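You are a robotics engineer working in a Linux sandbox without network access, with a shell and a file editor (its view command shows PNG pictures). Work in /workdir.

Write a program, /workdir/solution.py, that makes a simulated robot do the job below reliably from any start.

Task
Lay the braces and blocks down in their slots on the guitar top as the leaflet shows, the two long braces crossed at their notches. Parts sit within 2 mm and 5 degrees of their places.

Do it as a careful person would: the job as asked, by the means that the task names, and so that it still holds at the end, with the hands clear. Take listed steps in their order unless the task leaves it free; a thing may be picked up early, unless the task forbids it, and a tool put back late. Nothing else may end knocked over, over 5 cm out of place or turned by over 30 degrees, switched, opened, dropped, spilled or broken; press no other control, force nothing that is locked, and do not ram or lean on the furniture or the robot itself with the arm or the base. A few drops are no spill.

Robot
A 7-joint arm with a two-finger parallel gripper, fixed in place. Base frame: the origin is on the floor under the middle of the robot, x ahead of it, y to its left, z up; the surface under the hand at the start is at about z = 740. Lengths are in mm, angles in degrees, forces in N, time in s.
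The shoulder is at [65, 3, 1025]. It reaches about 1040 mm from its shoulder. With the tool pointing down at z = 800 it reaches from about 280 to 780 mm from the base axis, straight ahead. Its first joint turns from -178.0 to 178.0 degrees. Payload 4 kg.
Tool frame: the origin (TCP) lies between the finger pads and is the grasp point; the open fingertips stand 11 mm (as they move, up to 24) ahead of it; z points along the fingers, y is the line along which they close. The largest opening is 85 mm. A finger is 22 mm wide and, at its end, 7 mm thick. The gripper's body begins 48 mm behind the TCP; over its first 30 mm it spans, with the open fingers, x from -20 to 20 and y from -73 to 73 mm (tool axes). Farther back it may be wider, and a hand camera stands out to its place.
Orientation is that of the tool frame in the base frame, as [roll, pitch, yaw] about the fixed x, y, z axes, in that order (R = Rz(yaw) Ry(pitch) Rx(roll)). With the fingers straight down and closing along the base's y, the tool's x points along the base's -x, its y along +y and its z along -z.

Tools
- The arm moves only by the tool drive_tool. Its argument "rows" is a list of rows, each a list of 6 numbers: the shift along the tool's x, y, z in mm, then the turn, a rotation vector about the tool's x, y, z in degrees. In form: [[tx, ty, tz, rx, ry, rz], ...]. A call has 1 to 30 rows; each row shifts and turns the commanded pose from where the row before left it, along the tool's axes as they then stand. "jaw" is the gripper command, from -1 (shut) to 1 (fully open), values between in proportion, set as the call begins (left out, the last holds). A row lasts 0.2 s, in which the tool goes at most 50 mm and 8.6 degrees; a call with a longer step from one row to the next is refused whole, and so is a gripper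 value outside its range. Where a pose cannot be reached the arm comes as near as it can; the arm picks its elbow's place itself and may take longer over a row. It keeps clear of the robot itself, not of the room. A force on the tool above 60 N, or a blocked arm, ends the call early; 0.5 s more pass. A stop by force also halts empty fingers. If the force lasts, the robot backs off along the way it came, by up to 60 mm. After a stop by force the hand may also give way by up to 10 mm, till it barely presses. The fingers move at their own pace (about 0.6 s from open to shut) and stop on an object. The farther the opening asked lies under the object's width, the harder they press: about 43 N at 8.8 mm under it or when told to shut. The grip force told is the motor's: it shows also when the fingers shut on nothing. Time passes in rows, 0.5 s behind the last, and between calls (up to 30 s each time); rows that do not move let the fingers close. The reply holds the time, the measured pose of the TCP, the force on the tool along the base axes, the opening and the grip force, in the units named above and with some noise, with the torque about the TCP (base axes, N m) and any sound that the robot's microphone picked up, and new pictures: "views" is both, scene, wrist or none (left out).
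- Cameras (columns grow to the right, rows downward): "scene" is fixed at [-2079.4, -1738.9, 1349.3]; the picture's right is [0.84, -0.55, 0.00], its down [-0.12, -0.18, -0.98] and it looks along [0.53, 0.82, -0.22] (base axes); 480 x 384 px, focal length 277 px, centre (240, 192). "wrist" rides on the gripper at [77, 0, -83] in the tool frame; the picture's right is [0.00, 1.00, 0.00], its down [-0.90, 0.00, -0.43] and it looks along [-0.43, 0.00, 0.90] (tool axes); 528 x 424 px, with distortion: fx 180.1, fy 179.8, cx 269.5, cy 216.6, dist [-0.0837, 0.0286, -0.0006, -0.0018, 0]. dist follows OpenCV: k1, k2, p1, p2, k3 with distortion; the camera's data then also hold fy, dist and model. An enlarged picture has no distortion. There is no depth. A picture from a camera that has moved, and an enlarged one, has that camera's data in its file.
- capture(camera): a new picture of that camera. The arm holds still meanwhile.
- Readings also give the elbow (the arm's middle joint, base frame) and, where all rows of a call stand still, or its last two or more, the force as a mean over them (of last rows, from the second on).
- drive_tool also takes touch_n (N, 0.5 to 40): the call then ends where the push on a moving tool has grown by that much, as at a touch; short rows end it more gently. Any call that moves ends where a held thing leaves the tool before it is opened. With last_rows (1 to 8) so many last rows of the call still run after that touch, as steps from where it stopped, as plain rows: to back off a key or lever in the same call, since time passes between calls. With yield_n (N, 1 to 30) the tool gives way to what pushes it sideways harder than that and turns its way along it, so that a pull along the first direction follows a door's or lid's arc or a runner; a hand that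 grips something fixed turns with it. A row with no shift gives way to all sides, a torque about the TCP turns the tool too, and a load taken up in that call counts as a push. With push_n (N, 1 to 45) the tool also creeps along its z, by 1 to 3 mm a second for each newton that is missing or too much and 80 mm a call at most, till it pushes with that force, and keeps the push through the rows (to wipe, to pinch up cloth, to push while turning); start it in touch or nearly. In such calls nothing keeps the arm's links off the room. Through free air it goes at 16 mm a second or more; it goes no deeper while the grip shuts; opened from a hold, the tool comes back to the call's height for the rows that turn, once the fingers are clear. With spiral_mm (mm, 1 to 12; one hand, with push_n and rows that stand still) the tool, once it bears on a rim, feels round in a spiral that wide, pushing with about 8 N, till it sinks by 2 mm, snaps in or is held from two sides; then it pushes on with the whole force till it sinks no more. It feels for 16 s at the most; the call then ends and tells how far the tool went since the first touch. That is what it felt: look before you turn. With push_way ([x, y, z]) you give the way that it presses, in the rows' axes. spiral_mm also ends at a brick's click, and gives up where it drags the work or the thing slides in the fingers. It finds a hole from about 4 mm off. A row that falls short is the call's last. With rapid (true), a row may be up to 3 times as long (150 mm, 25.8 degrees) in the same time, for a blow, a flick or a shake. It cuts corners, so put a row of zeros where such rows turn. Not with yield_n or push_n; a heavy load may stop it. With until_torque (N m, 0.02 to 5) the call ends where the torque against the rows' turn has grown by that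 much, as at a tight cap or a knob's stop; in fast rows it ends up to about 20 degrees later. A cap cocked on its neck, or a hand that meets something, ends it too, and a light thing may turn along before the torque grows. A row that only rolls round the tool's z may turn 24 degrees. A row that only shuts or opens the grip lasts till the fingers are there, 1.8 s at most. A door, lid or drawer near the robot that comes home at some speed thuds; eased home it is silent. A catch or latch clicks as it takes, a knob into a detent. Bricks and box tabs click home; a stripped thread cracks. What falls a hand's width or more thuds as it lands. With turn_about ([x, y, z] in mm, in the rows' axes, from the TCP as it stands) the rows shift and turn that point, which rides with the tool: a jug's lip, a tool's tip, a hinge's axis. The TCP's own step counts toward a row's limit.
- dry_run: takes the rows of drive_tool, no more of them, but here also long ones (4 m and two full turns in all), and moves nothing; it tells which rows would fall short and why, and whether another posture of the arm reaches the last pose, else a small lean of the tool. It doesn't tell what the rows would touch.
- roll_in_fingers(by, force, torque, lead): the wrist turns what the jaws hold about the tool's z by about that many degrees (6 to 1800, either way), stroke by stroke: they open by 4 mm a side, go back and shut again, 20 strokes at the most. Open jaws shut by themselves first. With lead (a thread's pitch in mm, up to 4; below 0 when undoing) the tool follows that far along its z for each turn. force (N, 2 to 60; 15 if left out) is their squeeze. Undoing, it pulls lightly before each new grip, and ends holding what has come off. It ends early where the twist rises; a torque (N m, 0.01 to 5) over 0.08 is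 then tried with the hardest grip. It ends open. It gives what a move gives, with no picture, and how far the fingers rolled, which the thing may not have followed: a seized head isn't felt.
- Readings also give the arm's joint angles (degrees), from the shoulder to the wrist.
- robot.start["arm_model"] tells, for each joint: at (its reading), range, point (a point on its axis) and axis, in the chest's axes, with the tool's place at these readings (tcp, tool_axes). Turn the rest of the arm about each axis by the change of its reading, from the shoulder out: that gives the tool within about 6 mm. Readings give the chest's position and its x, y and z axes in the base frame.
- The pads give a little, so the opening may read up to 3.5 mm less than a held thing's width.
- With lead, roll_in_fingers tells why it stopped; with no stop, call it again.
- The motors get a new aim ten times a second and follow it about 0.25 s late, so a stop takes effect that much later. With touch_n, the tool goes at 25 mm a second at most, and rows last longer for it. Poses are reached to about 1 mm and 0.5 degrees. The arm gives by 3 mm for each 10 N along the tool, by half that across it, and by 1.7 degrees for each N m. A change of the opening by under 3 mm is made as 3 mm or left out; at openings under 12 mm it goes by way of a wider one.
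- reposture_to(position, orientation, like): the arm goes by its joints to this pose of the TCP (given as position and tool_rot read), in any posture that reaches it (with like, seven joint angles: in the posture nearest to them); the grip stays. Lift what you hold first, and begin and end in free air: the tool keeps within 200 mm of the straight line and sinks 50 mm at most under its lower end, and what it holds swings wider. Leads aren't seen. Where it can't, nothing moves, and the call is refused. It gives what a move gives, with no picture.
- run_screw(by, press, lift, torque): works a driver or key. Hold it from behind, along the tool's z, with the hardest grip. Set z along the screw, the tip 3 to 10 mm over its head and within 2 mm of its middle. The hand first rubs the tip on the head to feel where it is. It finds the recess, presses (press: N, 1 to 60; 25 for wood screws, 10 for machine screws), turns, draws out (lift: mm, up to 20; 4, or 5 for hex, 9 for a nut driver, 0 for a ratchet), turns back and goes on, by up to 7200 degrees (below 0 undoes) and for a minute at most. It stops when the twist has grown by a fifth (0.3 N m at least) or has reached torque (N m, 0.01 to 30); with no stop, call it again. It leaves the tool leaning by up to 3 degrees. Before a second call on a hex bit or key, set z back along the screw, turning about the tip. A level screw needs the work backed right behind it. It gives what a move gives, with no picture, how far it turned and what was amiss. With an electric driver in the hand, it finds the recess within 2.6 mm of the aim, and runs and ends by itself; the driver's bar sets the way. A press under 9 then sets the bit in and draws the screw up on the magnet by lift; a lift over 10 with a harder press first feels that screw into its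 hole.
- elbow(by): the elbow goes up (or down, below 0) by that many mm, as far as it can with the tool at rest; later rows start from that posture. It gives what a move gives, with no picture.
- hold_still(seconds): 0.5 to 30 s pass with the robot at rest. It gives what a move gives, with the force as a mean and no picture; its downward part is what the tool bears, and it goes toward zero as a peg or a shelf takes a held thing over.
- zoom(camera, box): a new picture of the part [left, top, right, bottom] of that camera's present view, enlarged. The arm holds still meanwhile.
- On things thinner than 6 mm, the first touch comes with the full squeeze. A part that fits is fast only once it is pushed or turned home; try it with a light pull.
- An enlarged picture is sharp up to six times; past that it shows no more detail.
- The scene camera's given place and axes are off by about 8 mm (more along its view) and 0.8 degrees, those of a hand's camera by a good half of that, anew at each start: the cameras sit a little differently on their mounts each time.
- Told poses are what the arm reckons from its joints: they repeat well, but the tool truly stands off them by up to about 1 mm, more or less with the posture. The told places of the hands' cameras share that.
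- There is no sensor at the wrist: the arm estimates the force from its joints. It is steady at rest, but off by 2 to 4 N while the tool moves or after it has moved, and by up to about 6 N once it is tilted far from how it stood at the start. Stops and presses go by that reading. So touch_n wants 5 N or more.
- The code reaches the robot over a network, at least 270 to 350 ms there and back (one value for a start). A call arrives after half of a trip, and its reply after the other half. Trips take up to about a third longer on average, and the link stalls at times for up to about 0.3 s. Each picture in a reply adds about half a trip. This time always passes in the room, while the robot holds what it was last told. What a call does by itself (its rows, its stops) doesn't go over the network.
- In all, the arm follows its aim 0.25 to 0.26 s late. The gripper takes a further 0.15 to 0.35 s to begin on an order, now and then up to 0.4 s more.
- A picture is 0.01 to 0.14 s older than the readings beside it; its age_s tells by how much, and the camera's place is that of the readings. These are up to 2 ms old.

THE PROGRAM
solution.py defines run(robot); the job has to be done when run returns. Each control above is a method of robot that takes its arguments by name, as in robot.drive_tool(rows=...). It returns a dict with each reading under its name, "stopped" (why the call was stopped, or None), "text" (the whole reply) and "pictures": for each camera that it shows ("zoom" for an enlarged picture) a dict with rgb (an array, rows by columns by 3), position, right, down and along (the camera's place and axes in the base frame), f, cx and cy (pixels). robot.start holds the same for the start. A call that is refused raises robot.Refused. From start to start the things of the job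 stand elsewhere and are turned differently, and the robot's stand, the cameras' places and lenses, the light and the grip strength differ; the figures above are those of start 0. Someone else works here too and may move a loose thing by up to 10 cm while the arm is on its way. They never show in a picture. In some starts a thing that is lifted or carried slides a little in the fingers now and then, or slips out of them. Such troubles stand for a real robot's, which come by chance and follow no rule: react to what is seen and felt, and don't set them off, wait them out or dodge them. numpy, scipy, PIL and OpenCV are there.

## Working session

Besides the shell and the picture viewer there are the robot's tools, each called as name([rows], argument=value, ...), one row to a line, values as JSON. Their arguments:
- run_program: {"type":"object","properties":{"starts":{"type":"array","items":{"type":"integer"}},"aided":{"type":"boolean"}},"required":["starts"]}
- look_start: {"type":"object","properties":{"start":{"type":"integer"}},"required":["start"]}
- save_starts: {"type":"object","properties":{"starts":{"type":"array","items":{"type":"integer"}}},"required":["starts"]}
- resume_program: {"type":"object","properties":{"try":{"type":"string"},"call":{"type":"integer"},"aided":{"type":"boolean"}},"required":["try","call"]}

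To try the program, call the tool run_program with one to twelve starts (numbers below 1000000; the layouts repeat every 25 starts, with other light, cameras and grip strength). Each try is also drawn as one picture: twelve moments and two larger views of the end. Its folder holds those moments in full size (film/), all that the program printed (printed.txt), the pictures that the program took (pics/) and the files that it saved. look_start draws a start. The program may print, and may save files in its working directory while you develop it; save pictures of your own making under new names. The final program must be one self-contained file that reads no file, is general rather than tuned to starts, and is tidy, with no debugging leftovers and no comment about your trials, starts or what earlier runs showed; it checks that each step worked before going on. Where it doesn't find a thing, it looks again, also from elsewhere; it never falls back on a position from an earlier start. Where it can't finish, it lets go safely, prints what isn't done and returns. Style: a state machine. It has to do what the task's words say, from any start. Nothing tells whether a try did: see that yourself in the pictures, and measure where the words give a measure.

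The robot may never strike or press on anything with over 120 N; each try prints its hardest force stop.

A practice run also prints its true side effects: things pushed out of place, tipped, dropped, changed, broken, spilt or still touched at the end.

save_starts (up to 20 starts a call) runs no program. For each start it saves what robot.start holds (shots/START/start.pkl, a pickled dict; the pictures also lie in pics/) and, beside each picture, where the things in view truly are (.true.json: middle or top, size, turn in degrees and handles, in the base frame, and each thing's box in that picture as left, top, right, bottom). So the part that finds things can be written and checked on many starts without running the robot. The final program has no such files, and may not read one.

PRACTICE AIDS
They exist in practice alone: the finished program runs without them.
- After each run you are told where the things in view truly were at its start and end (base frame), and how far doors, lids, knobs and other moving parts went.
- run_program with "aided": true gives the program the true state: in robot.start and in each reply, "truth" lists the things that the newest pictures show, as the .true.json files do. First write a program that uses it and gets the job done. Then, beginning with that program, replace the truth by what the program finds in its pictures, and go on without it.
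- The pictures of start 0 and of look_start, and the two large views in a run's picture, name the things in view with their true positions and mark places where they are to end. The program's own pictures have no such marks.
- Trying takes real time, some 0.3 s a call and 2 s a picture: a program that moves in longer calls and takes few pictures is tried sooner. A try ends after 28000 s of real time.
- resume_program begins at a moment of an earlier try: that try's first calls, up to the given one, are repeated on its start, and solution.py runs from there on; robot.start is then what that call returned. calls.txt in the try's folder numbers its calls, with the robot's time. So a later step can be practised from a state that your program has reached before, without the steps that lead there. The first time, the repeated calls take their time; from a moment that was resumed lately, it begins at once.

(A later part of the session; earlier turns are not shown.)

```bash
cd /workdir; cat dev/p5_plan.py
```

```text
# ------------------------------------------------------------------ room for the hand
ABOVE, HOVER = 70.0, 32.0
PAD = np.array([(x, 0, -z) for x in np.arange(-10.5, 11) for z in np.arange(0.25, 24, 0.5)])


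def skin(points, step):
    """Points about `step` apart on the hull of these points."""
    found = []
    for a, b, c in points[ConvexHull(points).simplices]:
        count = int(max(np.linalg.norm(b - a), np.linalg.norm(c - a), np.linalg.norm(c - b)) / step) + 1
        weights = np.array([(i, j, count - i - j) for i in range(count + 1) for j in range(count + 1 - i)])
        found.append(weights @ np.array([a, b, c]) / count)
    found = np.vstack([points] + found)
    return np.vstack([points, found[np.unique(np.floor(found / step), axis=0, return_index=True)[1]]])


@functools.lru_cache(maxsize=None)
def hand_points(opening):
    body, *fingers = finger_solids(opening)
    housing = [corners((-42, -45, -330), (42, 45, -78)), corners((40, -45, -125), (102, 45, -68))]
    return np.vstack([skin(solid, step) for solid, step in
                      zip([body] + fingers + housing, (10, 3, 6, 3, 6, 25, 12))])


class Room:
    """The scene's solids, for asking how far points keep off them."""

    def __init__(self, scene, *without, mat=True):
        self.scene = scene
        solids = [s for i, s in enumerate(scene.fixtures()) if mat or i not in (1, 2)]
        solids += scene.rest_bars() + [part.solid() for part in scene.parts(*without)]
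        self.solids = [(s.min(0) - 30, s.max(0) + 30, np.unique(ConvexHull(s).equations.round(5), axis=0))
                       for s in solids]
        self.to_board = inv(scene.board)

    def clearance(self, points):
        """The least distance to a solid or a wall, 30 at the most."""
        least = min(30.0, *(self.scene.bounds[1] - apply(self.to_board, points)[:, :2].max(0)))
        lowest, highest = points.min(0), points.max(0)
        for low, high, planes in self.solids:
            if (lowest < high).all() and (highest > low).all():
                near = points[((points > low) & (points < high)).all(1)]
                least = (near @ planes[:, :3].T + planes[:, 3]).max(1).min(initial=least)
        return least

    def around_hand(self, T, opening):
        return self.clearance(apply(T, hand_points(round(opening))))


# ------------------------------------------------------------------ ways to take and lay a part
Grasp = collections.namedtuple("Grasp", "tool opening width axis lean roll direct")


def seatings(kind, T):
    """The poses in which a part of this kind is as good as at T."""
    shape = SHAPES[kind]
    step = 360 if kind in (LOWER, UPPER) else 90 if shape.length == shape.width else 180
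    return [T @ pose(yaw=turn) for turn in range(0, 360, step)]


def stance(part):
    """A frame under the part's middle with z upwards, and the part's axes along its x, y and z."""
    turn = part.pose[:3, :3]
    up = int(np.abs(turn[2]).argmax())
    axes = [axis for axis in range(3) if axis != up] + [up]
    frame = np.eye(4)
    frame[:3, 0], frame[:3, 2] = turn[:, axes[0]], turn[:, up] * np.sign(turn[2, up])
    frame[:3, 1] = np.cross(frame[:3, 2], frame[:3, 0])
    frame[:3, 3] = part.middle - frame[:3, 2] * part.shape.size[up] / 2
    return frame, axes


def uprightness(kind, T):
    """1 for a part on its foot, 0 on its side, -1 for a brace on its back."""
    return T[2, 2] if SHAPES[kind].scalloped else abs(T[2, 2])


def is_level(part):
    return np.abs(part.pose[2, :3]).max() > 0.995


class Planner:
    """Chooses grasps, ways and places that the arm reaches and that touch nothing."""

    def __init__(self, arm, scene):
        self.arm, self.scene = arm, scene

    def workable(self, T):
        return self.arm.reaches(T, 1) and self.arm.reaches(raised(T, ABOVE), 1)

    def laying(self, part, held, seat, width, room=None):
        """The best seat for a part that is held so, with its cost; None if the hand does not fit."""
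        room, options = room or Room(self.scene, part, mat=False), []
        for T in seatings(part.kind, seat):
            tool = T @ inv(held)
            lowest = apply(tool, hand_points(round(width)))[:, 2].min() - self.scene.level
            if tool[2, 2] < -0.85 and lowest > SLOT_FLOOR + 0.4 and self.workable(tool):
                gap = room.around_hand(tool, width + RELEASE)
                if gap > 0.5:
                    spin = self.arm.joints(tool)[2]
                    options.append((3 * max(0, 3.5 - gap) + max(0, MAT_TOP - lowest) + (spin / 110) ** 2, T))
        return min(options, key=lambda option: option[0], default=None)

    def holds(self, part, direct):
        """Ways to hold the part, as (cost, closing axis, frame, offset, low, lean, roll, twist)."""
        frame, axes = stance(part)
        shape, height = part.shape, part.shape.size[axes[2]]
        if direct:
            lows = {max(SLOT_DEPTH + 0.7, height - d) if height > 5 else 1.7
                    for d in (min(0.62 * height, 19), 0.42 * height, 4.0)}
            tilts = [(lean, 0, 0) for lean in (0, 6, -6, 12, -12, 18, 24) if abs(lean) < 2.2 * height]
        else:
            lows = {max(1.0, height - 22), max(1.0, 0.45 * height), max(1.0, height - 3.5)}
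            tilts = list(itertools.product((0, 10, -10, 20, -20, 30, 40), (0, 7, -7, 14, -14), (0, 20, -20, 35, -35)))
        for turn in (0, 180, 90, 270):
            along, across = axes[:2] if turn % 180 == 0 else axes[1::-1]
            span = shape.size[along]
            if shape.size[across] > 70 or (direct and across != 1 and shape.length != shape.width):
                continue
            best = 42.0 if span > 250 and direct else 0.0
            reach = max(span / 2 - 8, 5) if not direct else 25 if span > 100 else 0.15 * span
            if shape.scalloped and across == 2:
                reach = max(shape.rise[0, 0] - FINGER_HALF, 1)
            for offset, low, (lean, roll, skew) in itertools.product(
                    best + reach * np.array([0, 0.3, -0.3, 0.6, -0.6, 1, -1]), lows, tilts):
                top = height if axes[2] != 2 or along else shape.top(offset)
                if top - low - (shape.size[across] + 11) * abs(np.sin(np.radians(roll))) > (2.2 if direct else 2.8):
                    cost = (3 * abs(offset - best) / reach + 5 * (low - min(lows)) / height + (lean / 10) ** 2
                            + (roll / 4) ** 2 + (skew / 9) ** 2)
                    yield cost, across, frame @ pose(yaw=turn) @ pose((offset, 0, 0)), top, low, lean, roll, skew

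    def grasp(self, part, seat=None):
        """The best grasp and its cost: one that can lay the part at `seat`, or any if that is None."""
        room, at_slot, best = Room(self.scene, part), Room(self.scene, part, mat=False), (np.inf, None)
        for cost, axis, frame, top, low, lean, roll, skew in sorted(self.holds(part, seat is not None), key=lambda h: h[0]):
            if cost >= best[0]:
                break
            width = part.shape.size[axis]
            tool = hand((0, 0, 0), skew, lean, roll) @ pose((0, 0, -tip_length(width)))
            if not self.arm.reaches(frame @ raised(tool, low), -15):
                continue
            span = width / np.cos(np.radians(skew)) + 2 * FINGER_HALF * abs(np.tan(np.radians(skew)))
            for play in (6.0, 3.5, 2.0):
                opening = max(span + 2 * play, 12.0)
                lowest = min(apply(tool, hand_points(round(o)))[:, 2].min() for o in (width, min(opening, 85)))
                T = raised(tool, low - lowest)
                pad = apply(T, PAD + (0, 0, tip_length(width)))
                T = frame @ shifted(T, -np.r_[pad[pad[:, 2] < top].mean(0)[:2], 0])
                fits = opening <= 85 and apply(T, hand_points(round(width)))[:, 2].min() > self.scene.level + 0.5
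                gap = room.around_hand(T, opening) if fits and self.workable(T) else -1
                total = cost + 2.5 * max(0, 4 - gap) + (6 - play) + (self.arm.joints(T)[2] / 110) ** 2
                if gap > 0.7 and total < best[0]:
                    laying = (0, None) if seat is None else self.laying(part, inv(T) @ part.pose, seat, width, at_slot)
                    if laying is not None and total + laying[0] < best[0]:
                        best = total + laying[0], Grasp(T, opening, width, axis, lean, roll, seat is not None)
        return best

    def hover(self, part, held, seat):
        """The hand's pose beside the slot in which the camera has the part against plain ground."""
        room, options = Room(self.scene, part), []
        seen = part.shape.points[apply(held, part.shape.points)[:, 0] > -FINGER_HALF]
        ahead = apply(held, seen)[:, 0]
        for along, side, aside in itertools.product((0, 8, -8, 16, -16), (1, -1), (10, 16, 22, 28)):
            T = raised(seat, HOVER) @ pose((along, side * (part.shape.width + aside), 0))
            tool, points = T @ inv(held), apply(T, seen)
            eye = apply(tool, CAMERA_PLACE)
            behind = eye + (points - eye) * (self.scene.level + MAT_TOP - eye[2]) / (points[:, 2:] - eye[2])
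            plain = np.minimum(self.scene.plain(behind), 5.0)
            if self.arm.reaches(tool) and room.clearance(points) > 8:
                worth = 2 * plain[ahead > ahead.max() - 2].mean() + plain.mean()
                options.append((worth - (abs(along) + aside) / 20, tool))
        return max(options, key=lambda option: option[0], default=(0, raised(seat, ABOVE) @ inv(held)))[1]

    def on_rim(self, part, held, seat, width):
        """Where the part is to rest on the mat first: a little aside, or turned about its notch."""
        level = raised(seat, SLOT_DEPTH)
        if part.kind == UPPER:
            return level @ pose((NOTCH_AT, 0, 0), -3) @ pose((-NOTCH_AT, 0, 0))
        room = Room(self.scene, part, mat=False)

        def worth(T):
            gaps = room.around_hand(T @ inv(held), width), room.clearance(apply(raised(T, -0.2), part.shape.points))
            return min(*gaps, 2.5) - np.linalg.norm(T[:2, 3] - self.scene.board[:2, 3]) / 20

        return max((level @ pose((0, aside, 0)) for aside in (2.6, -2.6)), key=worth)

    def free_place(self, part, held, grasp, avoid):
        """The hand's pose for setting the part down in the open, near by and within easy reach."""
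        room, scene = Room(self.scene, part), self.scene
        yaw, options = hand_angles(self.arm.tool)[0], []
        for x, y, turn in itertools.product(range(-140, 400, 30), range(-540, 541, 30), range(-90, 91, 30)):
            place = apply(scene.board, (x, y, 0))
            tool = hand(place, heading(scene.board) + turn, grasp.lean, grasp.roll / 2)
            radius = np.linalg.norm((place - self.arm.shoulder)[:2])
            if (370 < radius < 660 and abs(y) > BOARD_HALF[1] + 30
                    and all(np.linalg.norm((place - other)[:2]) > 70 for other in avoid)):
                away = np.linalg.norm((place - self.arm.tool[:3, 3])[:2])
                options.append((away + abs(wrap(heading(scene.board) + turn - yaw)), tool))
        options.sort(key=lambda option: option[0])
        for margin in (29.0, 15.0):
            for _, tool in options:
                points = apply(tool @ held, part.shape.points[::3])
                drop = scene.level - points[:, 2].min()
                points, tool = points + (0, 0, drop), raised(tool, drop)
                at = apply(inv(scene.board), points)[:, :2]
                if ((at > scene.bounds[0] + 25).all() and self.workable(tool) and room.clearance(points) > margin
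                        and room.around_hand(tool, min(grasp.width + 30, 85)) > 8):
                    return tool
        return None

    def nudge(self, part):
        """Start and end of a slanting push on the part's end that swings it into the open."""
        room, (frame, axes), options = Room(self.scene, part), stance(part), []
        length, width = part.shape.size[axes[:2]]
        for turn, end, side, stroke in itertools.product((0, 180), (1, -1), (1, -1), (22, 16, 11, 7)):
            x, y = length / 2 + FINGER_HALF + 3, width / 2 + FINGER_THICK - 5
            ends = [frame @ hand((end * along, side * aside, tip_length(0) + 1.3), turn)
                    for along, aside in ((x, y), (x - 3 - stroke, y + stroke))]
            gaps = [room.around_hand(T, 0) for T in ends]
            if gaps[0] > 2 and gaps[1] > 0.5 and all(self.workable(T) for T in ends):
                options.append((stroke + 3 * min(gaps[0], 5) - abs(self.arm.joints(ends[0])[2]) / 100, ends))
        return max(options, key=lambda option: option[0], default=(0, None))[1]

    def rolling(self, part):
        """A quarter roll of a fallen part under one fingertip: the hand's poses, its opening, the result."""
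        room, (frame, axes), options = Room(self.scene, part), stance(part), []
        for turn, facing in itertools.product((0, 90, 180, 270), (0, 180)):
            along, across = axes[:2] if turn % 180 == 0 else axes[1::-1]
            width, height = part.shape.size[[across, axes[2]]]
            edge, opening = frame @ pose(yaw=turn) @ pose((0, -width / 2, 0)), np.hypot(width, height) + 8
            result = edge @ pose(roll=90) @ inv(edge) @ part.pose
            if (uprightness(part.kind, result) < uprightness(part.kind, part.pose) + 0.5
                    or (part.shape.scalloped and along != 0) or opening > 85):
                continue
            contacts = [apply(pose(roll=angle), (0, 1.5 + 0.07 * height, height)) for angle in range(0, 91, 10)]
            poses = [edge @ hand(at + (0, opening / 2, tip_length(opening)), facing) for at in contacts]
            gap = min(room.clearance(apply(result, part.shape.points)),
                      *(room.around_hand(T, opening) for T in poses[::3]))
            if gap > 4 and self.workable(poses[0]) and self.workable(poses[-1]):
                options.append((abs(self.arm.joints(poses[0])[2]), (poses, opening, result)))
        return min(options, key=lambda option: option[0], default=(0, None))[1]

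    def route(self, goal, carried=None, points=None):
        """Goals that take the hand, and the points that it carries, up, across and down to `goal`."""
        room, here = Room(self.scene, carried), self.arm.tool
        body = np.vstack([hand_points(round(self.arm.opening))] + ([] if points is None else [points]))

        def lifted(T, height):
            return raised(T, max(0.0, self.scene.level + height - apply(T, body)[:, 2].min()))

        def drawn_in(T, by):
            return shifted(T, -by * self.scene.board[:3, 0])

        best = (-np.inf, None)
        for back, height in itertools.product((0, 80, 160), (48, 66, 110)):
            ends = [lifted(here, height), lifted(goal, height)]
            vias = [drawn_in(T, min(back, max(0.0, apply(room.to_board, T[:3, 3])[0]))) for T in ends]
            goals = [ends[0]] + (vias if back else []) + [ends[1]]
            poses = self.arm.path(goals[1:], 22.0, goals[0], 4.0)
            if all(self.arm.reaches(T, -6) for T in poses):
                gap = min(room.clearance(apply(T, body)) for T in poses)
                if gap > best[0]:
                    best = gap, goals + [goal]
                if gap > 14:
                    break
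        return best[1] if best[0] > 3 else None
```

```bash
cd /workdir; sed -n 1,290p dev/p6_job.py
```

```text
# ------------------------------------------------------------------ the job
# Stations over the board: x, y, the camera's side, lean and distance.
OVER_BOARD = [(-20, 0, 0, 22, 300), (0, 0, 100, 15, 260), (0, 90, 50, 0, 190),
              (0, -90, -50, 0, 190), (0, 0, -100, 15, 260)]
# Stations over the bench: x, y and lean.
OVER_BENCH = [(-70, -200, 3), (-70, -440, 3), (90, -440, 25), (90, -200, 25),
              (90, 200, 25), (90, 410, 25), (-70, 410, 3), (-70, 200, 3)]


class GiveUp(Exception):
    """The job cannot be finished."""


def squared(held, shape, axis):
    """The pose in the tool frame once the pads have squared the part up along this axis."""
    normal, middle = held[:3, axis] * np.sign(held[1, axis]), apply(held, (0, 0, shape.height / 2))
    pivot = middle - np.outer(held[:3, 0], held[:3, 0]) @ middle * (axis != 0)
    turn = np.cross(normal, (0, 1, 0))
    turn *= np.degrees(np.arccos(np.clip(normal[1], -1, 1))) / (np.linalg.norm(turn) + 1e-12)
    return pose(pivot * (1, 0, 1)) @ twist(np.r_[0, 0, 0, turn]) @ pose(-pivot) @ held


def search_pattern(shape, step):
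    """Small shifts and turns of a part, in the order in which they are worth trying."""
    moves = itertools.product((0, 1, -1, 2, -2, 3, -3), (0, 1, -1), (0, 1, -1) if shape.length > 100 else (0,))
    return [pose((1.15 * step * x, step * y, 0), np.degrees(1.8 * step * turn / shape.length))
            for x, y, turn in sorted(moves, key=lambda m: 0.7 * abs(m[0]) ** 1.5 + abs(m[1]) + 1.3 * abs(m[2]))]


class Job:
    """A state machine: each state is a method that returns the next state."""

    def __init__(self, robot):
        self.robot, self.arm = robot, Arm(robot)
        self.scene = self.planner = None
        self.slot = self.part = self.grasp = self.held = self.seat = None
        self.sightings, self.bad_places, self.inspected, self.tries = 0, [], set(), collections.Counter()

    def run(self):
        state = self.find_template
        while state is not None:
            try:
                log('state', state.__name__)
                state = state()
            except (Blocked, self.robot.Refused) as trouble:
                log('TROUBLE', trouble)
                state = self.recover
            except GiveUp as reason:
                self.give_up(reason)
                state = None

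    def count(self, what, limit):
        self.tries[what] += 1
        if self.tries[what] > limit:
            raise GiveUp(what)
        return self.tries[what]

    # -------------------------------------------------------------- helpers
    def travel(self, goal, opening=None):
        points = None if self.held is None else apply(self.held, self.part.shape.points[::3])
        goals = self.planner.route(goal, None if self.held is None else self.part, points)
        if goals is None:
            raise Blocked("no free way")
        self.arm.move(*goals, **({} if opening is None else {"jaw": jaw_for(opening)}))
        log('   at', np.round(self.arm.reply["joint angles"]).astype(int).tolist())

    def retreat(self, side=None):
        """Draw the hand up and in, clear of everything, and unwind the arm."""
        arm = self.arm
        arm.command, bearing = arm.tool, arm.bearing(arm.tool)
        lifts = [raised(arm.tool, by) for by in (8, 30, 60) if arm.tool[2, 3] < arm.shoulder[2]] or [arm.tool]
        way = arm.shoulder + apply(pose(yaw=bearing), (370, 0, 60)) - lifts[-1][:3, 3]
        steps = int(np.linalg.norm(way) / 35) + 1
        arm.drive(lifts + [shifted(lifts[-1], way * (i + 1) / steps) for i in range(steps)])
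        side = bearing if side is None else side
        arm.unwind(hand(arm.shoulder + apply(pose(yaw=side), (400, 0, 45)), side, 15))

    def within_reach(self, T):
        """T, shifted to or from the shoulder as far as the arm needs."""
        outward = np.r_[(T[:3, 3] - self.arm.shoulder)[:2], 0]
        outward /= np.linalg.norm(outward)
        options = (shifted(T, outward * by) for by in sorted(range(-300, 301, 10), key=abs))
        return next((option for option in options if self.arm.reaches(option, 4)), T)

    def look_at(self, *solids, margin=12.0):
        """An enlarged picture of these solids."""
        points = np.vstack(solids)
        return self.arm.look(np.vstack([points + step for step in corners((-margin, -margin, 0), (margin, margin, 1))]))

    def side_stations(self, part):
        """Two poses from which the camera looks slantwise at the part's long sides."""
        frame, board = stance(part)[0], self.scene.board
        first = 1 if apply(inv(frame), board[:3, 3])[1] < 0 else -1
        yaw = heading(board) + wrap(heading(frame) - heading(board), 180)
        return [self.within_reach(aimed(apply(frame, (0, 85 * side, 0)), yaw, 15, 190)) for side in (first, -first)]

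    def seat_of(self, slot):
        """The pose that the part is to have; the upper brace goes by the lower one's notch."""
        seat = slot_pose(self.scene.board, slot)
        if SLOTS[slot][0] == UPPER:
            miss = apply(self.scene.laid[slot - 1].pose, (NOTCH_AT, 0, 0)) - apply(seat, (NOTCH_AT, 0, 0))
            seat = shifted(seat, np.r_[np.clip(miss[:2], -0.7, 0.7), 0])
        return seat

    def drift(self, view):
        """How the board is displaced in this view, which is what the arm is off by here."""
        board, marks = register(view, self.scene.board, self.scene.covered(view),
                                (1.5, 1.5, FIXED, FIXED, FIXED, 0.15), (2.5, 1.5, 1))
        log('   reg', untwist(inv(self.scene.board) @ board).round(2), len(marks[0]), round(marks[3], 2))
        return board @ inv(self.scene.board) if len(marks[0]) > 15 else np.eye(4)

    def sight(self, tool, opening):
        """Look at the loose part from over this pose.  Gives its displacement, None if it is gone."""
        scene, part = self.scene, self.part
        self.travel(raised(tool, ABOVE), opening)
        view = self.look_at(part.solid(), margin=20)
        T, _, truth = scene.judge([scene.evidence(view, part)], part.kind, part.pose)
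        log('   look', untwist(inv(part.pose) @ T).round(2)[[0, 1, 5]], round(truth, 2), dump=dict(views=[view], scene=scene, kind=part.kind, pose=part.pose))
        if truth < 0.75 or np.linalg.norm(T[:3, 3] - part.pose[:3, 3]) > 6:
            scene.loose.remove(part)
            return None
        change, part.pose = T @ inv(part.pose), T
        return change

    def measure_held(self, view, reaches):
        """Find the part's place in the fingers."""
        part, scene = self.part, self.scene
        hidden = scene.covered(view, part, margin=1) | scene.wooden(view)
        part.pose, share = fit_part([(view, hidden)], part.kind, self.arm.tool @ self.held,
                                    (3, 0.7, FIXED, FIXED, FIXED, 0.5), reaches)
        log('   inhand', untwist(inv(self.arm.tool @ self.held) @ part.pose).round(2)[[0, 1, 5]], round(share, 2), self.arm.opening, dump=dict(views=[view], held=self.held, kind=part.kind, scene=scene))
        self.held = inv(self.arm.tool) @ part.pose

    def touch_down(self, T, clear, doubt=np.inf):
        """Take the held part to `clear` over the pose T and feel it down.  Gives its height over T."""
        arm, goal = self.arm, T @ inv(self.held)
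        lift = raised(arm.tool, max(0.0, goal[2, 3] + clear - arm.tool[2, 3]))
        if arm.drive(arm.path([lift, raised(goal, clear)], 20)):
            raise Blocked(arm.reply["stopped"])
        return self.press(goal, doubt)

    def press(self, goal, doubt=np.inf):
        """Feel down to a touch, twice if it comes higher than `doubt`.  Gives the height over the goal."""
        arm = self.arm
        for _ in range(2):
            touched = arm.feel(raised(goal, -10), 9, 2)
            log('   touch', untwist(inv(goal) @ arm.tool).round(2), arm.reply["force"])
            if not touched or (self.held is not None and arm.opening < self.grasp.width - 3.5):
                raise Blocked("nothing was felt")
            if arm.tool[2, 3] - goal[2, 3] < doubt:
                break
        return arm.tool[2, 3] - goal[2, 3]

    def let_go(self, opening, lift=ABOVE):
        arm = self.arm
        arm.set_jaws(min(opening, 85), 3)
        self.held = None
        arm.move(raised(arm.tool, 8), raised(arm.tool, lift))

    def seen_in_slot(self, slot, views):
        """Whether the views show the laid part in its slot; its pose is brought up to date."""
        scene, part = self.scene, self.scene.laid[slot]
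        seat = max(seatings(part.kind, slot_pose(scene.board, slot)), key=lambda T: T[:3, 0] @ part.pose[:3, 0])
        sights = [(view, scene.covered(view, part, margin=1) | scene.wooden(view, slot)) for view in views]
        T, share = fit_part(sights, part.kind, seat, (2, 2, FIXED, FIXED, FIXED, 2), (2.5, 1.5, 1), SLOT_DEPTH + 0.5)
        wrong = allowed = 0
        for view, hidden in sights:
            mask = cv2.erode(view.paint_part(part.kind, T).astype(np.uint8), np.ones((3, 3), np.uint8)) > 0
            telling = mask & ~hidden & (part.shape.dark | ~scene.wooden(view))
            wrong += (telling & ((view.blueness > 0.02) | (part.shape.dark & ~view.dark))).sum()
            allowed += 0.4 * telling.sum() + 0.03 * mask.sum()
        miss = untwist(inv(seat) @ T)
        log('   check', miss.round(2)[[0, 1, 5]], round(share, 2), 'wrong', wrong, int(allowed), 'slot', slot)
        good = share > 0.35 and wrong <= allowed and (np.abs(miss[[0, 1, 5]]) < (2.8, 2.2, 4)).all()
        part.pose = T if good else seat
        return good

    def board_views(self, stations):
        """Pictures of the template, each set right by the slots' rims."""
        views = []
        for station in stations:
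            self.travel(self.within_reach(station), 85)
            views.append(self.arm.look(box=[100, 70, 430, 335]))
            views[-1].displace(inv(self.drift(views[-1])))
        log('   seen', dump=dict(views=views, scene=self.scene, slot=self.slot))
        return views

    # -------------------------------------------------------------- states: getting to know the bench
    def find_template(self):
        arm = self.arm
        attempt = self.count("the template was not found", 8)
        patch = blue_patch(View(self.robot.start["pictures"]["wrist"], arm.opening, np.zeros(6)))
        x, y = (1, 0) if patch is None else patch.mean(0) - arm.shoulder[:2]
        side = np.degrees(np.arctan2(y, x)) + (0, 0, 45, -45, 90, -90, 20, -20)[attempt - 1]
        self.retreat(side)
        view = arm.look(box=[0, 0, *PICTURE_SIZE])
        patch = blue_patch(view)
        if patch is None:
            return self.find_template
        guess = pose((*cv2.minAreaRect(patch)[0], BENCH_Z), side)
        self.seat = place_template(view, guess, 60, np.arange(-180, 180, 4.0))
        return self.calibrate

    def calibrate(self):
        arm, board, views, boards = self.arm, self.seat, [], []
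        for station in board_stations(board):
            arm.move(station, jaw=1)
            views.append(arm.look(box=[100, 70, 430, 335]))
            boards.append(place_template(views[-1], board, 24, np.arange(-4, 4.1, 1.0)))
        found = calibrate(views, boards, BENCH_Z)
        if found is None:
            return self.find_template
        over_mat = hand(apply(found[0], (60, 45, MAT_TOP + tip_length(0))), heading(board))
        arm.move(raised(over_mat, 60), raised(over_mat, 15), jaw=-1)
        touched = arm.feel(raised(over_mat, -10), 9) and arm.feel(raised(over_mat, -10), 9)
        level = arm.tool[2, 3] - tip_length(0) - MAT_TOP
        arm.move(raised(over_mat, 120))
        found = calibrate(views, boards, level) if touched and abs(level - BENCH_Z) < 5 else None
        if found is None:
            return self.find_template
        log('level', level, found[1].round(2))
        self.scene, arm.mount_error = Scene(found[0]), found[1]
        self.planner = Planner(arm, self.scene)
        return self.survey

    def survey(self):
        arm, scene, views = self.arm, self.scene, []
        again = self.count("parts were not found where they had been seen", 20) - 1
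        sway = np.array([np.sin(2.4 * again), np.sin(1.3 * again)]) * (30, 25)
        for x, y, lean in OVER_BENCH:
            target = apply(scene.board, (x + sway[0], y + sway[1], 0))
            station = self.within_reach(aimed(target, heading(scene.board), lean, 330))
            if scene.bounds is None or views:
                arm.move(station, jaw=1)
            else:
                self.travel(station)
                arm.set_jaws(85, 3)
            views.append(arm.look(box=[45, 0, 485, 353]))
        if scene.leaflet is None:
            scene.map_bench(views)
        scene.drop_moved(views)
        scene.find_parts(views, fallen=again > 0)
        log('found', len(scene.loose), [p.kind[:6] + f' {p.pose[2, 2]:.2f}' for p in scene.loose if p.doubt == 'stance'], dump=dict(views=views, scene=scene))
        return self.choose

    # -------------------------------------------------------------- states: taking a part
    def choose(self):
        """Pick the part for the next slot, and what to do with it first."""
        scene = self.scene
        self.slot = next((slot for slot in range(len(SLOTS)) if slot not in scene.laid), None)
        if self.slot is None:
            return self.review
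        kind = SLOTS[self.slot][0]
        self.count(f"the {kind} would not go into slot {self.slot + 1}", 14)
        self.part = next((p for p in scene.loose if p.doubt == "stance"), None)
        if self.part is not None:
            return self.examine
        standing = [p for p in scene.loose if is_level(p) and p.pose[2, 2] > 0.5]
        parts = [p for p in standing if p.kind == kind and p.doubt is None]
        for seat in (self.seat_of(self.slot), None) if parts else ():
            options = [(*self.planner.grasp(p, seat), p) for p in parts]
            cost, self.grasp, self.part = min(options, key=lambda option: option[0])
            if self.grasp is not None:
                log('SLOT', self.slot, kind, 'cost', round(cost, 1), [round(float(v)) for v in self.grasp[1:]], np.round(hand_angles(inv(self.part.pose) @ self.grasp.tool)))
                return self.approach
        if parts:
            return self.make_room
        for part in scene.loose:
            if part.kind == kind or (kind, part.kind) == (UPPER, LOWER):
                self.part = part
                if part.doubt == "notch" or part not in standing:
                    return self.read_notch if part in standing else self.stand_up
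        self.count(f"the {kind} was not found", 3)
        return self.survey

    def examine(self):
        """Look closely, from two sides, at a part that has been disturbed."""
        scene, part = self.scene, self.part
        views = []
        for station in self.side_stations(part):
            self.travel(station, 85)
            views.append(self.look_at(part.solid(), margin=35))
        scene.loose.remove(part)
        known = len(scene.loose)
        scene.find_parts(views, fallen=True, close=True)
        log('examined', [(p.kind, p.pose[2, :3].round(2), (p.middle - part.middle).round()) for p in scene.loose[known:]], dump=dict(views=views, scene=scene))
        return self.choose if len(scene.loose) > known else self.survey
```

```bash
cd /workdir; sed -n 291,570p dev/p6_job.py; cat dev/devlog.py dev/dl.py dev/hook_roll.py
```

```text
    def read_notch(self):
        """Tell the long braces and their ends apart, by a slanting look at the middle."""
        part, scene = self.part, self.scene
        for station in self.side_stations(part):
            self.travel(station, 85)
            view = self.look_at(apply(part.pose, corners((-45, -5, 0), (45, 5, 16))))
            _, unknown, _, bare = scene.evidence(view, part)
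            T, _ = fit_part([(view, unknown)], LOWER, part.pose, (FIXED, 4, FIXED, FIXED, FIXED, 2), (4, 2))
            options = [(kind, T @ pose(yaw=turn)) for kind in (LOWER, UPPER) for turn in (0, 180)]
            masks = [view.paint_part(*option) for option in options]
            notches = [np.any(masks, 0) & ~mask for mask in masks]
            open_share = [(notch & bare).sum() / max(notch.sum(), 1) for notch in notches]
            log('   notch', np.round(open_share, 2), dump=dict(views=[view], scene=scene, pose=T))
            second, best = np.argsort(open_share)[-2:]
            if open_share[best] > open_share[second] + 0.25:
                (part.kind, part.pose), part.doubt = options[best], None
                return self.choose
        scene.loose.remove(part)
        return self.survey

    def approach(self):
        """Look at the part from over it, and come down round it."""
        arm = self.arm
        change = self.sight(self.grasp.tool, self.grasp.opening)
        if change is None:
            return self.survey
        tool = change @ self.grasp.tool
        arm.move(raised(tool, ABOVE - 12))
        if arm.descend(tool, (7, 4, 0)):
            arm.feel(tool, 7, 3)
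        log('   down', untwist(inv(tool) @ arm.tool).round(2), arm.reply["stopped"])
        if arm.tool[2, 3] > tool[2, 3] + 1.5:
            arm.move(raised(arm.tool, ABOVE))
            return self.survey
        return self.grip

    def grip(self):
        arm, part, grasp = self.arm, self.part, self.grasp
        arm.set_jaws(0, 3)
        log('   grip', arm.opening, arm.reply["gripper_force"], arm.reply["force"])
        if not -3.5 < arm.opening - grasp.width < (2 if grasp.direct else grasp.opening - grasp.width - 3):
            self.let_go(grasp.opening)
            self.scene.loose.remove(part)
            return self.survey
        self.held, self.sightings = squared(inv(arm.tool) @ part.pose, part.shape, grasp.axis), 0
        if not grasp.direct:
            return self.set_down
        self.held = self.held @ pose(yaw=90 * (grasp.axis == 0))
        self.measure_held(self.look_at(part.solid()), (2, 1.5, 1))
        return self.carry

    # -------------------------------------------------------------- states: laying it
    def carry(self):
        """Bring the part beside its slot, and see both in one picture."""
        arm, part = self.arm, self.part
        laying = self.planner.laying(part, self.held, self.seat_of(self.slot), self.grasp.width)
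        self.sightings += 1
        if laying is None or self.sightings > 3:
            return self.set_down
        seat = laying[1]
        self.travel(self.planner.hover(part, self.held, seat))
        part.pose = arm.tool @ self.held
        view = self.look_at(part.solid(), apply(seat, part.shape.corners))
        self.measure_held(view, (5, 3, 1.5, 1))
        self.seat = self.drift(view) @ seat
        return self.rest_on_rim

    def rest_on_rim(self):
        """Rest the part on the mat by its slot, which levels it and tells how low it hangs."""
        arm, part = self.arm, self.part
        rest = self.planner.on_rim(part, self.held, self.seat, self.grasp.width)
        arm.move(raised(rest, HOVER - 6) @ inv(self.held))
        clear = part.shape.height + 1.5 if part.kind == UPPER else 7
        for shift in search_pattern(part.shape, 1.0)[:12 if part.kind == UPPER else 1]:
            height = self.touch_down(rest @ shift, clear, 1.2)
            if part.kind != UPPER or height < 2.3:
                self.held = inv(arm.tool) @ raised(arm.tool @ self.held, -height)
                self.seat = self.seat @ pose(shift[:3, 3])
                return self.lower if abs(height) < 1.2 or part.kind == UPPER else self.lift_off
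        return self.lift_off

    def lower(self):
        """Feel for the slot: the part is in it once it sinks below the rim."""
        part, rim = self.part, SLOT_DEPTH
        fingertips = apply(inv(self.held), hand_points(round(self.grasp.width)))[:, 2].min()
        enough = max(min(SLOT_DEPTH, fingertips) - 0.8, 1.0)
        pattern = search_pattern(part.shape, 0.8 if part.kind == UPPER else 1.0)
        for shift in pattern[:7 if self.sightings == 1 else 15]:
            height = self.touch_down(self.seat @ shift, SLOT_DEPTH + 1.5)
            if rim - height > enough:
                return self.release
            rim = min(rim, height) if rim - height < 0.8 else rim
        return self.lift_off

    def lift_off(self):
        """Lift the part straight off the template, to measure it again."""
        self.arm.move(raised(self.arm.tool, HOVER))
        return self.carry

    def release(self):
        self.grasp = self.grasp._replace(tool=self.arm.tool, opening=self.grasp.width + RELEASE)
        self.part.pose = self.arm.tool @ self.held
        self.let_go(self.grasp.opening, 15 + self.part.shape.height / 2)
        return self.press_home

    def press_home(self):
        """Press on the part with the shut fingers, whose height tells whether it is home."""
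        arm, part = self.arm, self.part
        goal = hand(apply(self.seat, (0, 0, part.shape.height + tip_length(0))), hand_angles(arm.tool)[0])
        goal[2, 3] = self.scene.level + SLOT_FLOOR + part.shape.height + tip_length(0)
        arm.move(raised(goal, 10))
        arm.set_jaws(0, 3)
        height = self.press(goal, 0.9)
        for sweep in (3.0, 4.5):
            if height > 0.9:
                legs = [(0, 0), (1, 0), (-1, 0), (0, 0), (0, 0.6), (0, -0.6), (0, 0)]
                arm.drive(arm.path([goal @ pose((sweep * x, sweep * y, 5 - height)) for x, y in legs]
                                   + [raised(goal, height + 3)], 3))
                height = self.press(goal)
        arm.move(raised(goal, 8), raised(goal, ABOVE), jaw=jaw_for(self.grasp.opening))
        if height > 0.9:
            return self.retake
        self.scene.loose.remove(part)
        self.scene.laid[self.slot] = part
        return self.check

    def retake(self):
        """Grip a part that sits on the rim of its slot, where it was let go."""
        arm = self.arm
        self.count(f"the {self.part.kind} would not sit down in slot {self.slot + 1}", 3)
        arm.move(raised(self.grasp.tool, 30))
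        arm.descend(raised(self.grasp.tool, 1.5), (7, 0))
        self.part.pose = raised(self.part.pose, 1.5)
        return self.grip

    def check(self):
        """See that the part has stayed in its slot."""
        view = self.look_at(self.part.solid(), margin=25)
        view.displace(inv(self.drift(view)))
        log('   seen', dump=dict(views=[view], scene=self.scene, slot=self.slot))
        return self.choose if self.seen_in_slot(self.slot, [view]) else self.inspect

    def inspect(self):
        """Look at a doubtful slot from two sides."""
        scene = self.scene
        target = raised(slot_pose(scene.board, self.slot), 5)[:3, 3]
        views = self.board_views(aimed(target, heading(scene.board) + yaw, 10, 200) for yaw in (-70, 70))
        self.inspected.add(self.slot)
        if self.seen_in_slot(self.slot, views):
            return self.choose
        del scene.laid[self.slot]
        return self.survey

    def review(self):
        """Look over the whole template with the hand clear of it."""
        views = self.board_views(board_stations(self.scene.board)[::-1])
        doubtful = [slot for slot in range(len(SLOTS)) if not self.seen_in_slot(slot, views)]
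        self.slot = next((slot for slot in doubtful if slot not in self.inspected), None)
        if self.slot is not None:
            return self.inspect
        print("All braces and blocks lie in their slots.")
        return None

    # -------------------------------------------------------------- states: getting a part within reach
    def set_down(self):
        """Put the part down in the open, to take it anew."""
        arm, part = self.arm, self.part
        place = self.planner.free_place(part, self.held, self.grasp, self.bad_places)
        if place is None:
            raise GiveUp(f"there is no room to set the {part.kind} down")
        self.travel(raised(place, 25))
        if self.press(place, 5.5) > 5.5:
            self.count("the bench is not clear", 4)
            self.bad_places.append(place[:3, 3])
            return self.set_down
        part.pose = arm.tool @ self.held
        frame, _ = stance(part)
        part.pose = pose((*frame[:2, 3], self.scene.level), heading(frame)) @ inv(frame) @ part.pose
        if part.kind == LOWER and part.pose[2, 2] > 0.5:
            part.doubt = "notch"
        arm.move(raised(arm.tool, 1.2))
        self.let_go(arm.opening + 20)
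        return self.choose

    def stand_up(self):
        """Roll a fallen part over under one fingertip, having first put it in the open if need be."""
        arm, part = self.arm, self.part
        on_bench = is_level(part) and stance(part)[0][2, 3] < self.scene.level + 2
        rolling = self.planner.rolling(part) if on_bench else None
        if rolling is None:
            self.grasp = self.planner.grasp(part)[1]
            return self.make_room if self.grasp is None else self.approach
        poses, opening, result = rolling
        change = self.sight(poses[0], opening)
        if change is None:
            return self.survey
        poses = [change @ T for T in poses]
        arm.move(raised(poses[0], ABOVE - 12))
        arm.descend(poses[0], (10, 7, 4))
        height = self.press(poses[0], 1.5)
        if abs(height) < 2.5:
            loads = 3.0 * (1 - np.linspace(0, 1, len(poses)) ** 3)
            arm.drive(arm.path([raised(T, height - load) for T, load in zip(poses, loads)], 3))
            log('   rolled', untwist(inv(poses[-1]) @ arm.tool).round(2), arm.reply["force"], arm.opening, opening)
            part.pose = change @ result
        self.let_go(opening + 6)
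        return self.examine

    def make_room(self):
        """Nudge a part that cannot be gripped into the open, or else take its neighbour away."""
        arm, part = self.arm, self.part
        ends = self.planner.nudge(part)
        if ends is None or self.tries["nudged", self.slot] >= 3:
            def gap(other):
                return np.linalg.norm(apply(other.pose, other.shape.points[::4])[:, None]
                                      - apply(part.pose, part.shape.points[::4]), axis=2).min()

            for other in sorted((p for p in self.scene.loose if p is not part and gap(p) < 40), key=gap):
                self.part, self.grasp = other, self.planner.grasp(other)[1]
                if self.grasp is not None:
                    return self.approach
            raise GiveUp(f"the {part.kind} cannot be reached")
        self.tries["nudged", self.slot] += 1
        change = self.sight(ends[0], 60)
        if change is not None:
            start, end = (change @ T for T in ends)
            arm.move(raised(start, 45), jaw=-1)
            arm.set_jaws(0, 3)
            height = self.press(start, 1.0)
            if height < 1.0:
                arm.drive([raised(start, height + 1.5)])
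                arm.feel(raised(end, height + 1.5), 12, 3)
                log('   nudged', untwist(inv(end) @ arm.tool).round(2), arm.reply["stopped"])
            arm.move(raised(arm.tool, ABOVE))
        return self.survey if change is None else self.examine

    # -------------------------------------------------------------- states: trouble
    def recover(self):
        """Get clear after a move that went wrong, and see whether the part is still held."""
        arm = self.arm
        self.count("the arm was blocked again and again", 12)
        log('   opening', arm.opening, arm.tool[:3, 3].round())
        if self.scene is None:
            return self.find_template
        if self.held is not None and arm.opening < self.grasp.width - 3.5:
            self.scene.loose.remove(self.part)
            self.held = None
        self.retreat()
        return self.survey if self.held is None else self.set_down

    def give_up(self, reason):
        """Put down what is held, draw the hand clear and tell what is left to do."""
        arm = self.arm
        for step in (self.set_down, self.lower_and_open):
            with contextlib.suppress(Blocked, GiveUp, self.robot.Refused):
                if self.held is not None:
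                    step()
        with contextlib.suppress(Blocked, self.robot.Refused):
            self.retreat()
        laid = {} if self.scene is None else self.scene.laid
        print(f"Not finished: {reason}. Not laid:",
              ", ".join(kind for slot, (kind, *_) in enumerate(SLOTS) if slot not in laid))

    def lower_and_open(self):
        arm = self.arm
        arm.command = arm.tool
        arm.feel(raised(arm.tool, self.scene.level - arm.tool[2, 3]), 9, 5)
        self.let_go(arm.opening + 20)


def board_stations(board):
    return [aimed(apply(board, (x, y, MAT_TOP)), heading(board) + yaw, lean, distance)
            for x, y, yaw, lean, distance in OVER_BOARD]


def run(robot):
    Job(robot).run()


# ---- dev
import pickle as _pk, time as _tm
_N=[0]; _JOB=[]
def _pic(v):
    M=v.tool@MOUNT
    return dict(rgb=v.rgb.astype(np.uint8),f=v.focal[0],cx=v.centre[0]+.5,cy=v.centre[1]+.5,position=M[:3,3],right=M[:3,0],down=M[:3,1],along=M[:3,2],opening=v.opening,err=untwist(inv(M)@v.camera))
def _scene(S):
    return dict(board=S.board,bounds=S.bounds,leaflet=S.leaflet,rest=S.rest,loose=[(p.kind,p.pose,p.doubt) for p in S.loose],laid={k:(p.kind,p.pose) for k,p in S.laid.items()})
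def _tr(J,d):
    if 'held' not in d or not d['truth']: return ''
    m=J.part.middle; t=min(d['truth'],key=lambda t:np.linalg.norm(m-t['centre']))
    return f" truth {((t['centre']-m)@J.arm.tool[:3,:3]).round(1)} {wrap(t['yaw']-heading(J.part.pose),180):.0f} tilt {t.get('tilt')}"
def log(*a,dump=None):
    J=_JOB[0]; tag=''
    if dump:
        _N[0]+=1; d=dict(dump); d['views']=[_pic(v) for v in d['views']]; d['scene']=_scene(d['scene']); d['truth']=J.arm.last_truth
        tag=f' #{_N[0]}'+_tr(J,d); _pk.dump(d,open(f'd{_N[0]:03d}.pkl','wb'))
    with np.printoptions(suppress=True,linewidth=200), open('log.txt','a') as f: print(f"{J.arm.reply['time_s']:6.1f}",*a,tag,file=f)
def run(robot):
    J=Job(robot); _JOB.append(J); J.arm.last_truth=None; z=robot.zoom
    class R:
        def __getattr__(s,k): return getattr(robot,k)
        def zoom(s,**k):
            r=z(**k); J.arm.last_truth=r.get('truth'); return r
    J.arm.robot=R()
    J.run()
from lib import *
import json,glob,pickle
def load(f,err,opening=85):
    d=json.load(open(f[:-4]+'.json')); d['rgb']=cv2.imread(f)[:,:,::-1]; return View(d,opening,err)
def draw(v,kind,T,im=None,col=(255,0,255),k=1):
    im=cv2.resize(v.rgb.astype(np.uint8)[:,:,::-1],None,fx=k,fy=k,interpolation=cv2.INTER_CUBIC) if im is None else im
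    for f in SHAPES[kind].faces: cv2.polylines(im,[np.rint(((v.project(apply(T,f))+.5)*k-.5)*16).astype(np.int32)],True,col,1,cv2.LINE_AA,4)
    return im
def sheet(ims,n,path='../pics/a.png',size=None):
    if size: ims=[cv2.resize(i,size,interpolation=cv2.INTER_AREA) for i in ims]
    ims=list(ims)+[ims[0]*0]*(-len(ims)%n); cv2.imwrite(path,np.vstack([np.hstack(ims[i:i+n]) for i in range(0,len(ims),n)]))
def truth(s):
    th={}
    for c in ('scene','wrist'):
        for t in json.load(open(f'../shots/{s%25}/pics/000_{c}.true.json'))['things']: th[(t['name'],tuple(t['centre']))]=t
    return list(th.values())
def loadd(f):
    D=pickle.load(open(f,'rb')); D['views']=[View(d,d['opening'],d['err']) for d in D['views']]; s=D['scene']; S=Scene(s['board']); S.bounds,S.leaflet,S.rest=s['bounds'],s['leaflet'],s['rest']
    for k,T,sure in s['loose']: S.loose.append(Part(k,T)); S.loose[-1].doubt=sure
    S.laid={i:Part(*v) for i,v in s['laid'].items()}; D['scene']=S; return D
def bgr(v): return v.rgb.astype(np.uint8)[:,:,::-1].copy()
def edge(im,m,col=(255,0,255)): cv2.drawContours(im,cv2.findContours(m.astype(np.uint8),cv2.RETR_LIST,1)[0],-1,col,1); return im
def crop(v,im,P,r,size=300):
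    c=v.project(np.array(P,float)); return cv2.resize(cv2.getRectSubPix(im,(2*r,2*r),tuple(map(float,c))),(size,size),interpolation=cv2.INTER_CUBIC)
log=lambda *a,**k:None

# ---- dev experiment: tip parts over, then stand them up
def _exp(self):
    J=self; arm,S=J.arm,J.scene
    def go(state):
        while state is not None and state!=J.choose:
            log('state',state.__name__); state=state()
    for kind in _KINDS:
      try:
        c=[(J.planner.grasp(p),p) for p in S.loose if p.kind==kind]
        (cost,J.grasp),J.part=min(c,key=lambda o:o[0][0]); part=J.part
        log('EXP',kind)
        J.slot=0
        assert J.approach()==J.grip and J.grip()==J.set_down
        place=J.planner.free_place(part,J.held,J.grasp,[])
        J.travel(raised(place,30))
        y,l,r=hand_angles(arm.tool); P=arm.tool@J.held
        T=hand(arm.tool[:3,3],y,l,44); T=shifted(T,P[:3,3]-(T@J.held)[:3,3])
        low=min(apply(T@J.held,part.shape.vertices)[:,2].min(),apply(T,hand_points(round(arm.opening+14)))[:,2].min())
        arm.move(T,raised(T,S.level+2-low)); part.pose=pose((*part_mid(J)[:2],S.level),heading(P))
        J.let_go(arm.opening+14); arm.move(hand(arm.tool[:3,3],y))
        n=len(S.loose)-1; go(J.examine)
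        for _ in range(3):
            J.part=S.loose[-1]
            if J.part.doubt=='stance': go(J.examine); continue
            if J.part.pose[2,2]>.99: break
            go(J.stand_up)
        log('RESULT',kind,[(t['centre'],t['tilt']) for t in arm.last_truth if np.linalg.norm(S.loose[-1].middle-t['centre'])<30])
      except Exception as e:
        import traceback; log('EXC',traceback.format_exc()[-400:]); J.held=None; J.retreat()
def part_mid(J): return apply(J.arm.tool@J.held,(0,0,J.part.shape.height/2))
_KINDS=['short brace','tone bar','thick brace',LOWER,'tail block','neck block']
_first=[True]
_choose=Job.choose
def _ch(self):
    if _first[0]: _first[0]=False; _exp(self); return None
    return _choose(self)
_ch.__name__='choose'; Job.choose=_ch
```

```bash
cd /workdir; cut -c1-220 runs/016_start0/log.txt | grep -v "   at " | head -190
```

```text
   0.0 state find_template 
   9.4 state calibrate 
  40.3 level 739.9544036057066 [ 0.48 -6.76 -0.46 -0.77 -0.16 -0.71] 
  40.3 state survey 
  62.6 found 16 []  #1
  62.6 state choose 
  62.6 EXP short brace 
  78.8    look [-0.19 -0.46  0.27] 1.0  #2
  85.8    down [-0.38  0.08 -1.03  0.2   0.    0.17] None 
  87.6    grip 0.0 32.6 [0.4, -1.5, 2.0] 
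  91.3 EXC Traceback (most recent call last):
  File "solution.py", line 1767, in _exp
    assert J.approach()==J.grip and J.grip()==J.set_down
           ^^^^^^^^^^^^^^^^^^^^^^^^^^^^^^^^^^^^^^^^^^^^^
AssertionError
 
  97.0 EXP tone bar 
 100.5    look [-0.3  -0.47  0.03] 1.0  #3
 107.7    down [ 0.01 -0.35 -0.2   0.   -0.   -0.07] None 
 109.5    grip 8.0 42.9 [-0.6, -1.6, 2.4] 
 115.1 EXC Traceback (most recent call last):
  File "solution.py", line 1773, in _exp
    arm.move(T,raised(T,S.level+2-low)); part.pose=pose((*part_mid(J)[:2],S.level),heading(P))
    ~~~~~~~~^^^^^^^^^^^^^^^^^^^^^^^^^^^
  File "solution.py", line 605, in move
    raise Blocked(self.reply["stopped"] or "the arm fell short of a pose")
<run_path>.Blocked: the arm fell short of a pose
 
 127.7 EXP thick brace 
 132.3    look [-0.42  0.05  0.09] 1.0  #4
 139.1    down [-0.01  0.73  0.12  0.2   0.1   0.21] None 
 140.9    grip 12.0 42.7 [-0.6, -0.5, 2.4] 
 152.8 state examine 
 157.8 examined [('thick brace', array([-0., -0.,  1.]), array([ 2.,  7., -0.]))]  #5
 157.8 RESULT thick brace [([674.0, 79.0, 749.0], 0)] 
 157.8 EXP long lower brace 
 164.8    look [ 0.68 -1.45 -0.37] 1.0  #6
 171.8    down [-0.36 -0.24  0.33 -0.   -0.1  -0.05] None 
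 173.6    grip 8.8 43.0 [-0.5, -0.5, 1.5] 
 185.5 state examine 
 190.2 examined [('tone bar', array([-0.,  1., -0.]), array([-71., 128.,  -4.])), ('square cleat', array([-0.,  1., -0.]), array([-84.,  86.,   0.])), ('short brace', array([ 0., -0.,  1.]), array([-17., 105.,  -2.])), (
 190.2 RESULT long lower brace [([156.0, -554.0, 745.0], 0)] 
 190.2 EXP tail block 
 199.6    look [ 0.4  -0.06  0.22] 0.89  #8
 206.5    down [ 0.19  0.43 -0.26 -0.1   0.   -0.13] None 
 209.0    grip 62.1 43.1 [-0.4, -0.7, 2.4] 
 213.5 EXC Traceback (most recent call last):
  File "solution.py", line 1773, in _exp
    arm.move(T,raised(T,S.level+2-low)); part.pose=pose((*part_mid(J)[:2],S.level),heading(P))
    ~~~~~~~~^^^^^^^^^^^^^^^^^^^^^^^^^^^
  File "solution.py", line 605, in move
    raise Blocked(self.reply["stopped"] or "the arm fell short of a pose")
<run_path>.Blocked: the arm fell short of a pose
 
 217.9 TROUBLE it found no way there; nothing moved 
 217.9 state recover 
 217.9    opening 62.1 [  70. -615.  833.] 
 219.5 TROUBLE it found no way there; nothing moved 
 219.5 state recover 
 219.5    opening 62.1 [  71. -616.  844.] 
 220.9 TROUBLE it found no way there; nothing moved 
 220.9 state recover 
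 220.9    opening 62.1 [  70. -616.  846.] 
 222.3 TROUBLE it found no way there; nothing moved 
 222.3 state recover 
 222.3    opening 62.1 [  71. -617.  849.] 
 223.8 TROUBLE it found no way there; nothing moved 
 223.8 state recover 
 223.8    opening 62.1 [  72. -619.  856.] 
 225.3 TROUBLE it found no way there; nothing moved 
 225.3 state recover 
 225.3    opening 62.1 [  72. -621.  862.] 
 227.1 TROUBLE it found no way there; nothing moved 
 227.1 state recover 
 227.1    opening 62.1 [  72. -623.  868.] 
 228.7 TROUBLE it found no way there; nothing moved 
 228.7 state recover 
 228.7    opening 62.1 [  73. -624.  874.] 
 230.3 TROUBLE it found no way there; nothing moved 
 230.3 state recover 
 230.3    opening 62.1 [  73. -625.  881.] 
 231.8 TROUBLE it found no way there; nothing moved 
 231.8 state recover 
 231.8    opening 62.1 [  74. -627.  888.] 
 240.2 state survey 
 265.0 found 16 ['square 1.00', 'tail b -0.00']  #9
 265.0 state choose 
 265.0 state examine 
 279.9 examined []  #10
 279.9 state survey 
 304.9 found 16 ['tail b -0.00', 'square 1.00']  #11
 304.9 state choose 
 304.9 state examine 
 321.6 examined [('tail block', array([ 0.,  1., -0.]), array([ 1., -0., -0.]))]  #12
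 321.6 state choose 
 321.6 state examine 
 329.1 examined [('square cleat', array([0., 0., 1.]), array([ 0., -0., -0.]))]  #13
 329.1 state choose 
 329.1 SLOT 0 flat strip cost 0.5 [28, 16, 1, 6, 0, 1] [ 0.  6. -0.] 
 329.1 state approach 
 335.3    look [0.13 0.04 0.1 ] 1.0  #14
 342.3    down [ 0.4  -0.19  0.22 -0.11 -0.1   0.14] None 
 342.3 state grip 
 344.1    grip 16.0 42.7 [-1.4, -1.9, 0.8] 
 344.1    inhand [ 0.   -0.16  0.13] 0.96 16.0  #15 truth [-1.3  0.1 -0.2] -0 tilt 0
 344.1 state carry 
 348.5    inhand [0.11 0.05 0.03] 0.97 16.0  #16 truth [-1.6  0.1 -0.8] -0 tilt 0
 348.5    reg [ 0.5   0.76 -0.    0.   -0.    0.06] 278 1.0 
 348.5 state rest_on_rim 
 353.6    touch [-0.55 -0.71  0.17  0.01  0.1  -0.09] [-0.9, -1.8, 1.0] 
 353.6 state lower 
 357.1    touch [ 0.12  0.26 -0.09 -0.   -0.1   0.01] [0.4, -1.5, 1.3] 
 357.1 state release 
 360.1 state press_home 
 366.1    touch [-0.29 -0.49  0.08  0.2  -0.1   0.  ] [-0.1, -1.6, 1.1] 
 368.0 state check 
 368.0    reg [ 0.    0.58 -0.    0.   -0.   -0.1 ] 298 0.99 
 368.0    seen  #17
 368.0    check [ 0.48 -0.07  0.21] 1.0 wrong 0 288 slot 0 
 368.0 state choose 
 368.0 SLOT 1 square cleat cost 1.8 [29, 17, 0, -12, 0, 1] [-90. -12.   0.] 
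 368.0 state approach 
 372.5    look [ 0.21 -0.36  0.18] 0.98  #18
 379.5    down [-0.36  0.25  0.12  0.23 -0.2   0.12] None 
 379.5 state grip 
 381.3    grip 16.8 42.6 [-0.6, -0.3, 1.7] 
 381.3    inhand [-0.58  0.16 -0.1 ] 0.61 16.8  #19 truth [ 0.1 -1.4 -0.7] -1 tilt 0
 381.3 state carry 
 386.4    inhand [ 0.06 -0.01 -0.05] 1.0 16.8  #20 truth [-0.7  0.1 -0.3] -0 tilt 0
 386.4    reg [-0.7   0.15 -0.   -0.   -0.    0.02] 74 0.78 
 386.4 state rest_on_rim 
 391.9    touch [ 0.38 -0.26  0.23 -0.16 -0.2   0.19] [-1.2, -1.9, 1.7] 
 391.9 state lower 
 395.2    touch [ 0.03  0.04 -0.42  0.22  0.    0.09] [-0.3, -2.5, 1.4] 
 395.2 state release 
 398.2 state press_home 
 404.4    touch [ 0.74  0.4   0.31 -0.1  -0.    0.2 ] [-0.4, -1.0, 2.3] 
 406.3 state check 
 406.3    reg [-1.9   0.24 -0.   -0.    0.    0.11] 41 0.98 
 406.3    seen  #21
 406.3    check [-1.2  -0.73 -0.29] 0.96 wrong 595 3979 slot 1 
 406.3 state choose 
 406.3 SLOT 2 bridge plate cost 2.2 [34, 22, 1, 0, 0, 1] [180.  -0.   0.] 
 406.3 state approach 
 410.9    look [ 0.98 -0.52  0.95] 0.97  #22
 417.9    down [-0.16 -0.41 -0.51  0.2   0.1   0.07] None 
 417.9 state grip 
 419.7    grip 0.0 32.8 [-1.2, -1.2, 4.4] 
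 423.5 state survey 
 449.7 found 13 []  #23
 449.7 state choose 
 449.7 state survey 
 477.7 found 13 []  #24
 477.7 state choose 
 477.7 state survey 
 504.5 found 13 []  #25
 504.5 state choose 
 504.5 state survey 
 530.6 found 13 []  #26
 530.6 state choose 
```

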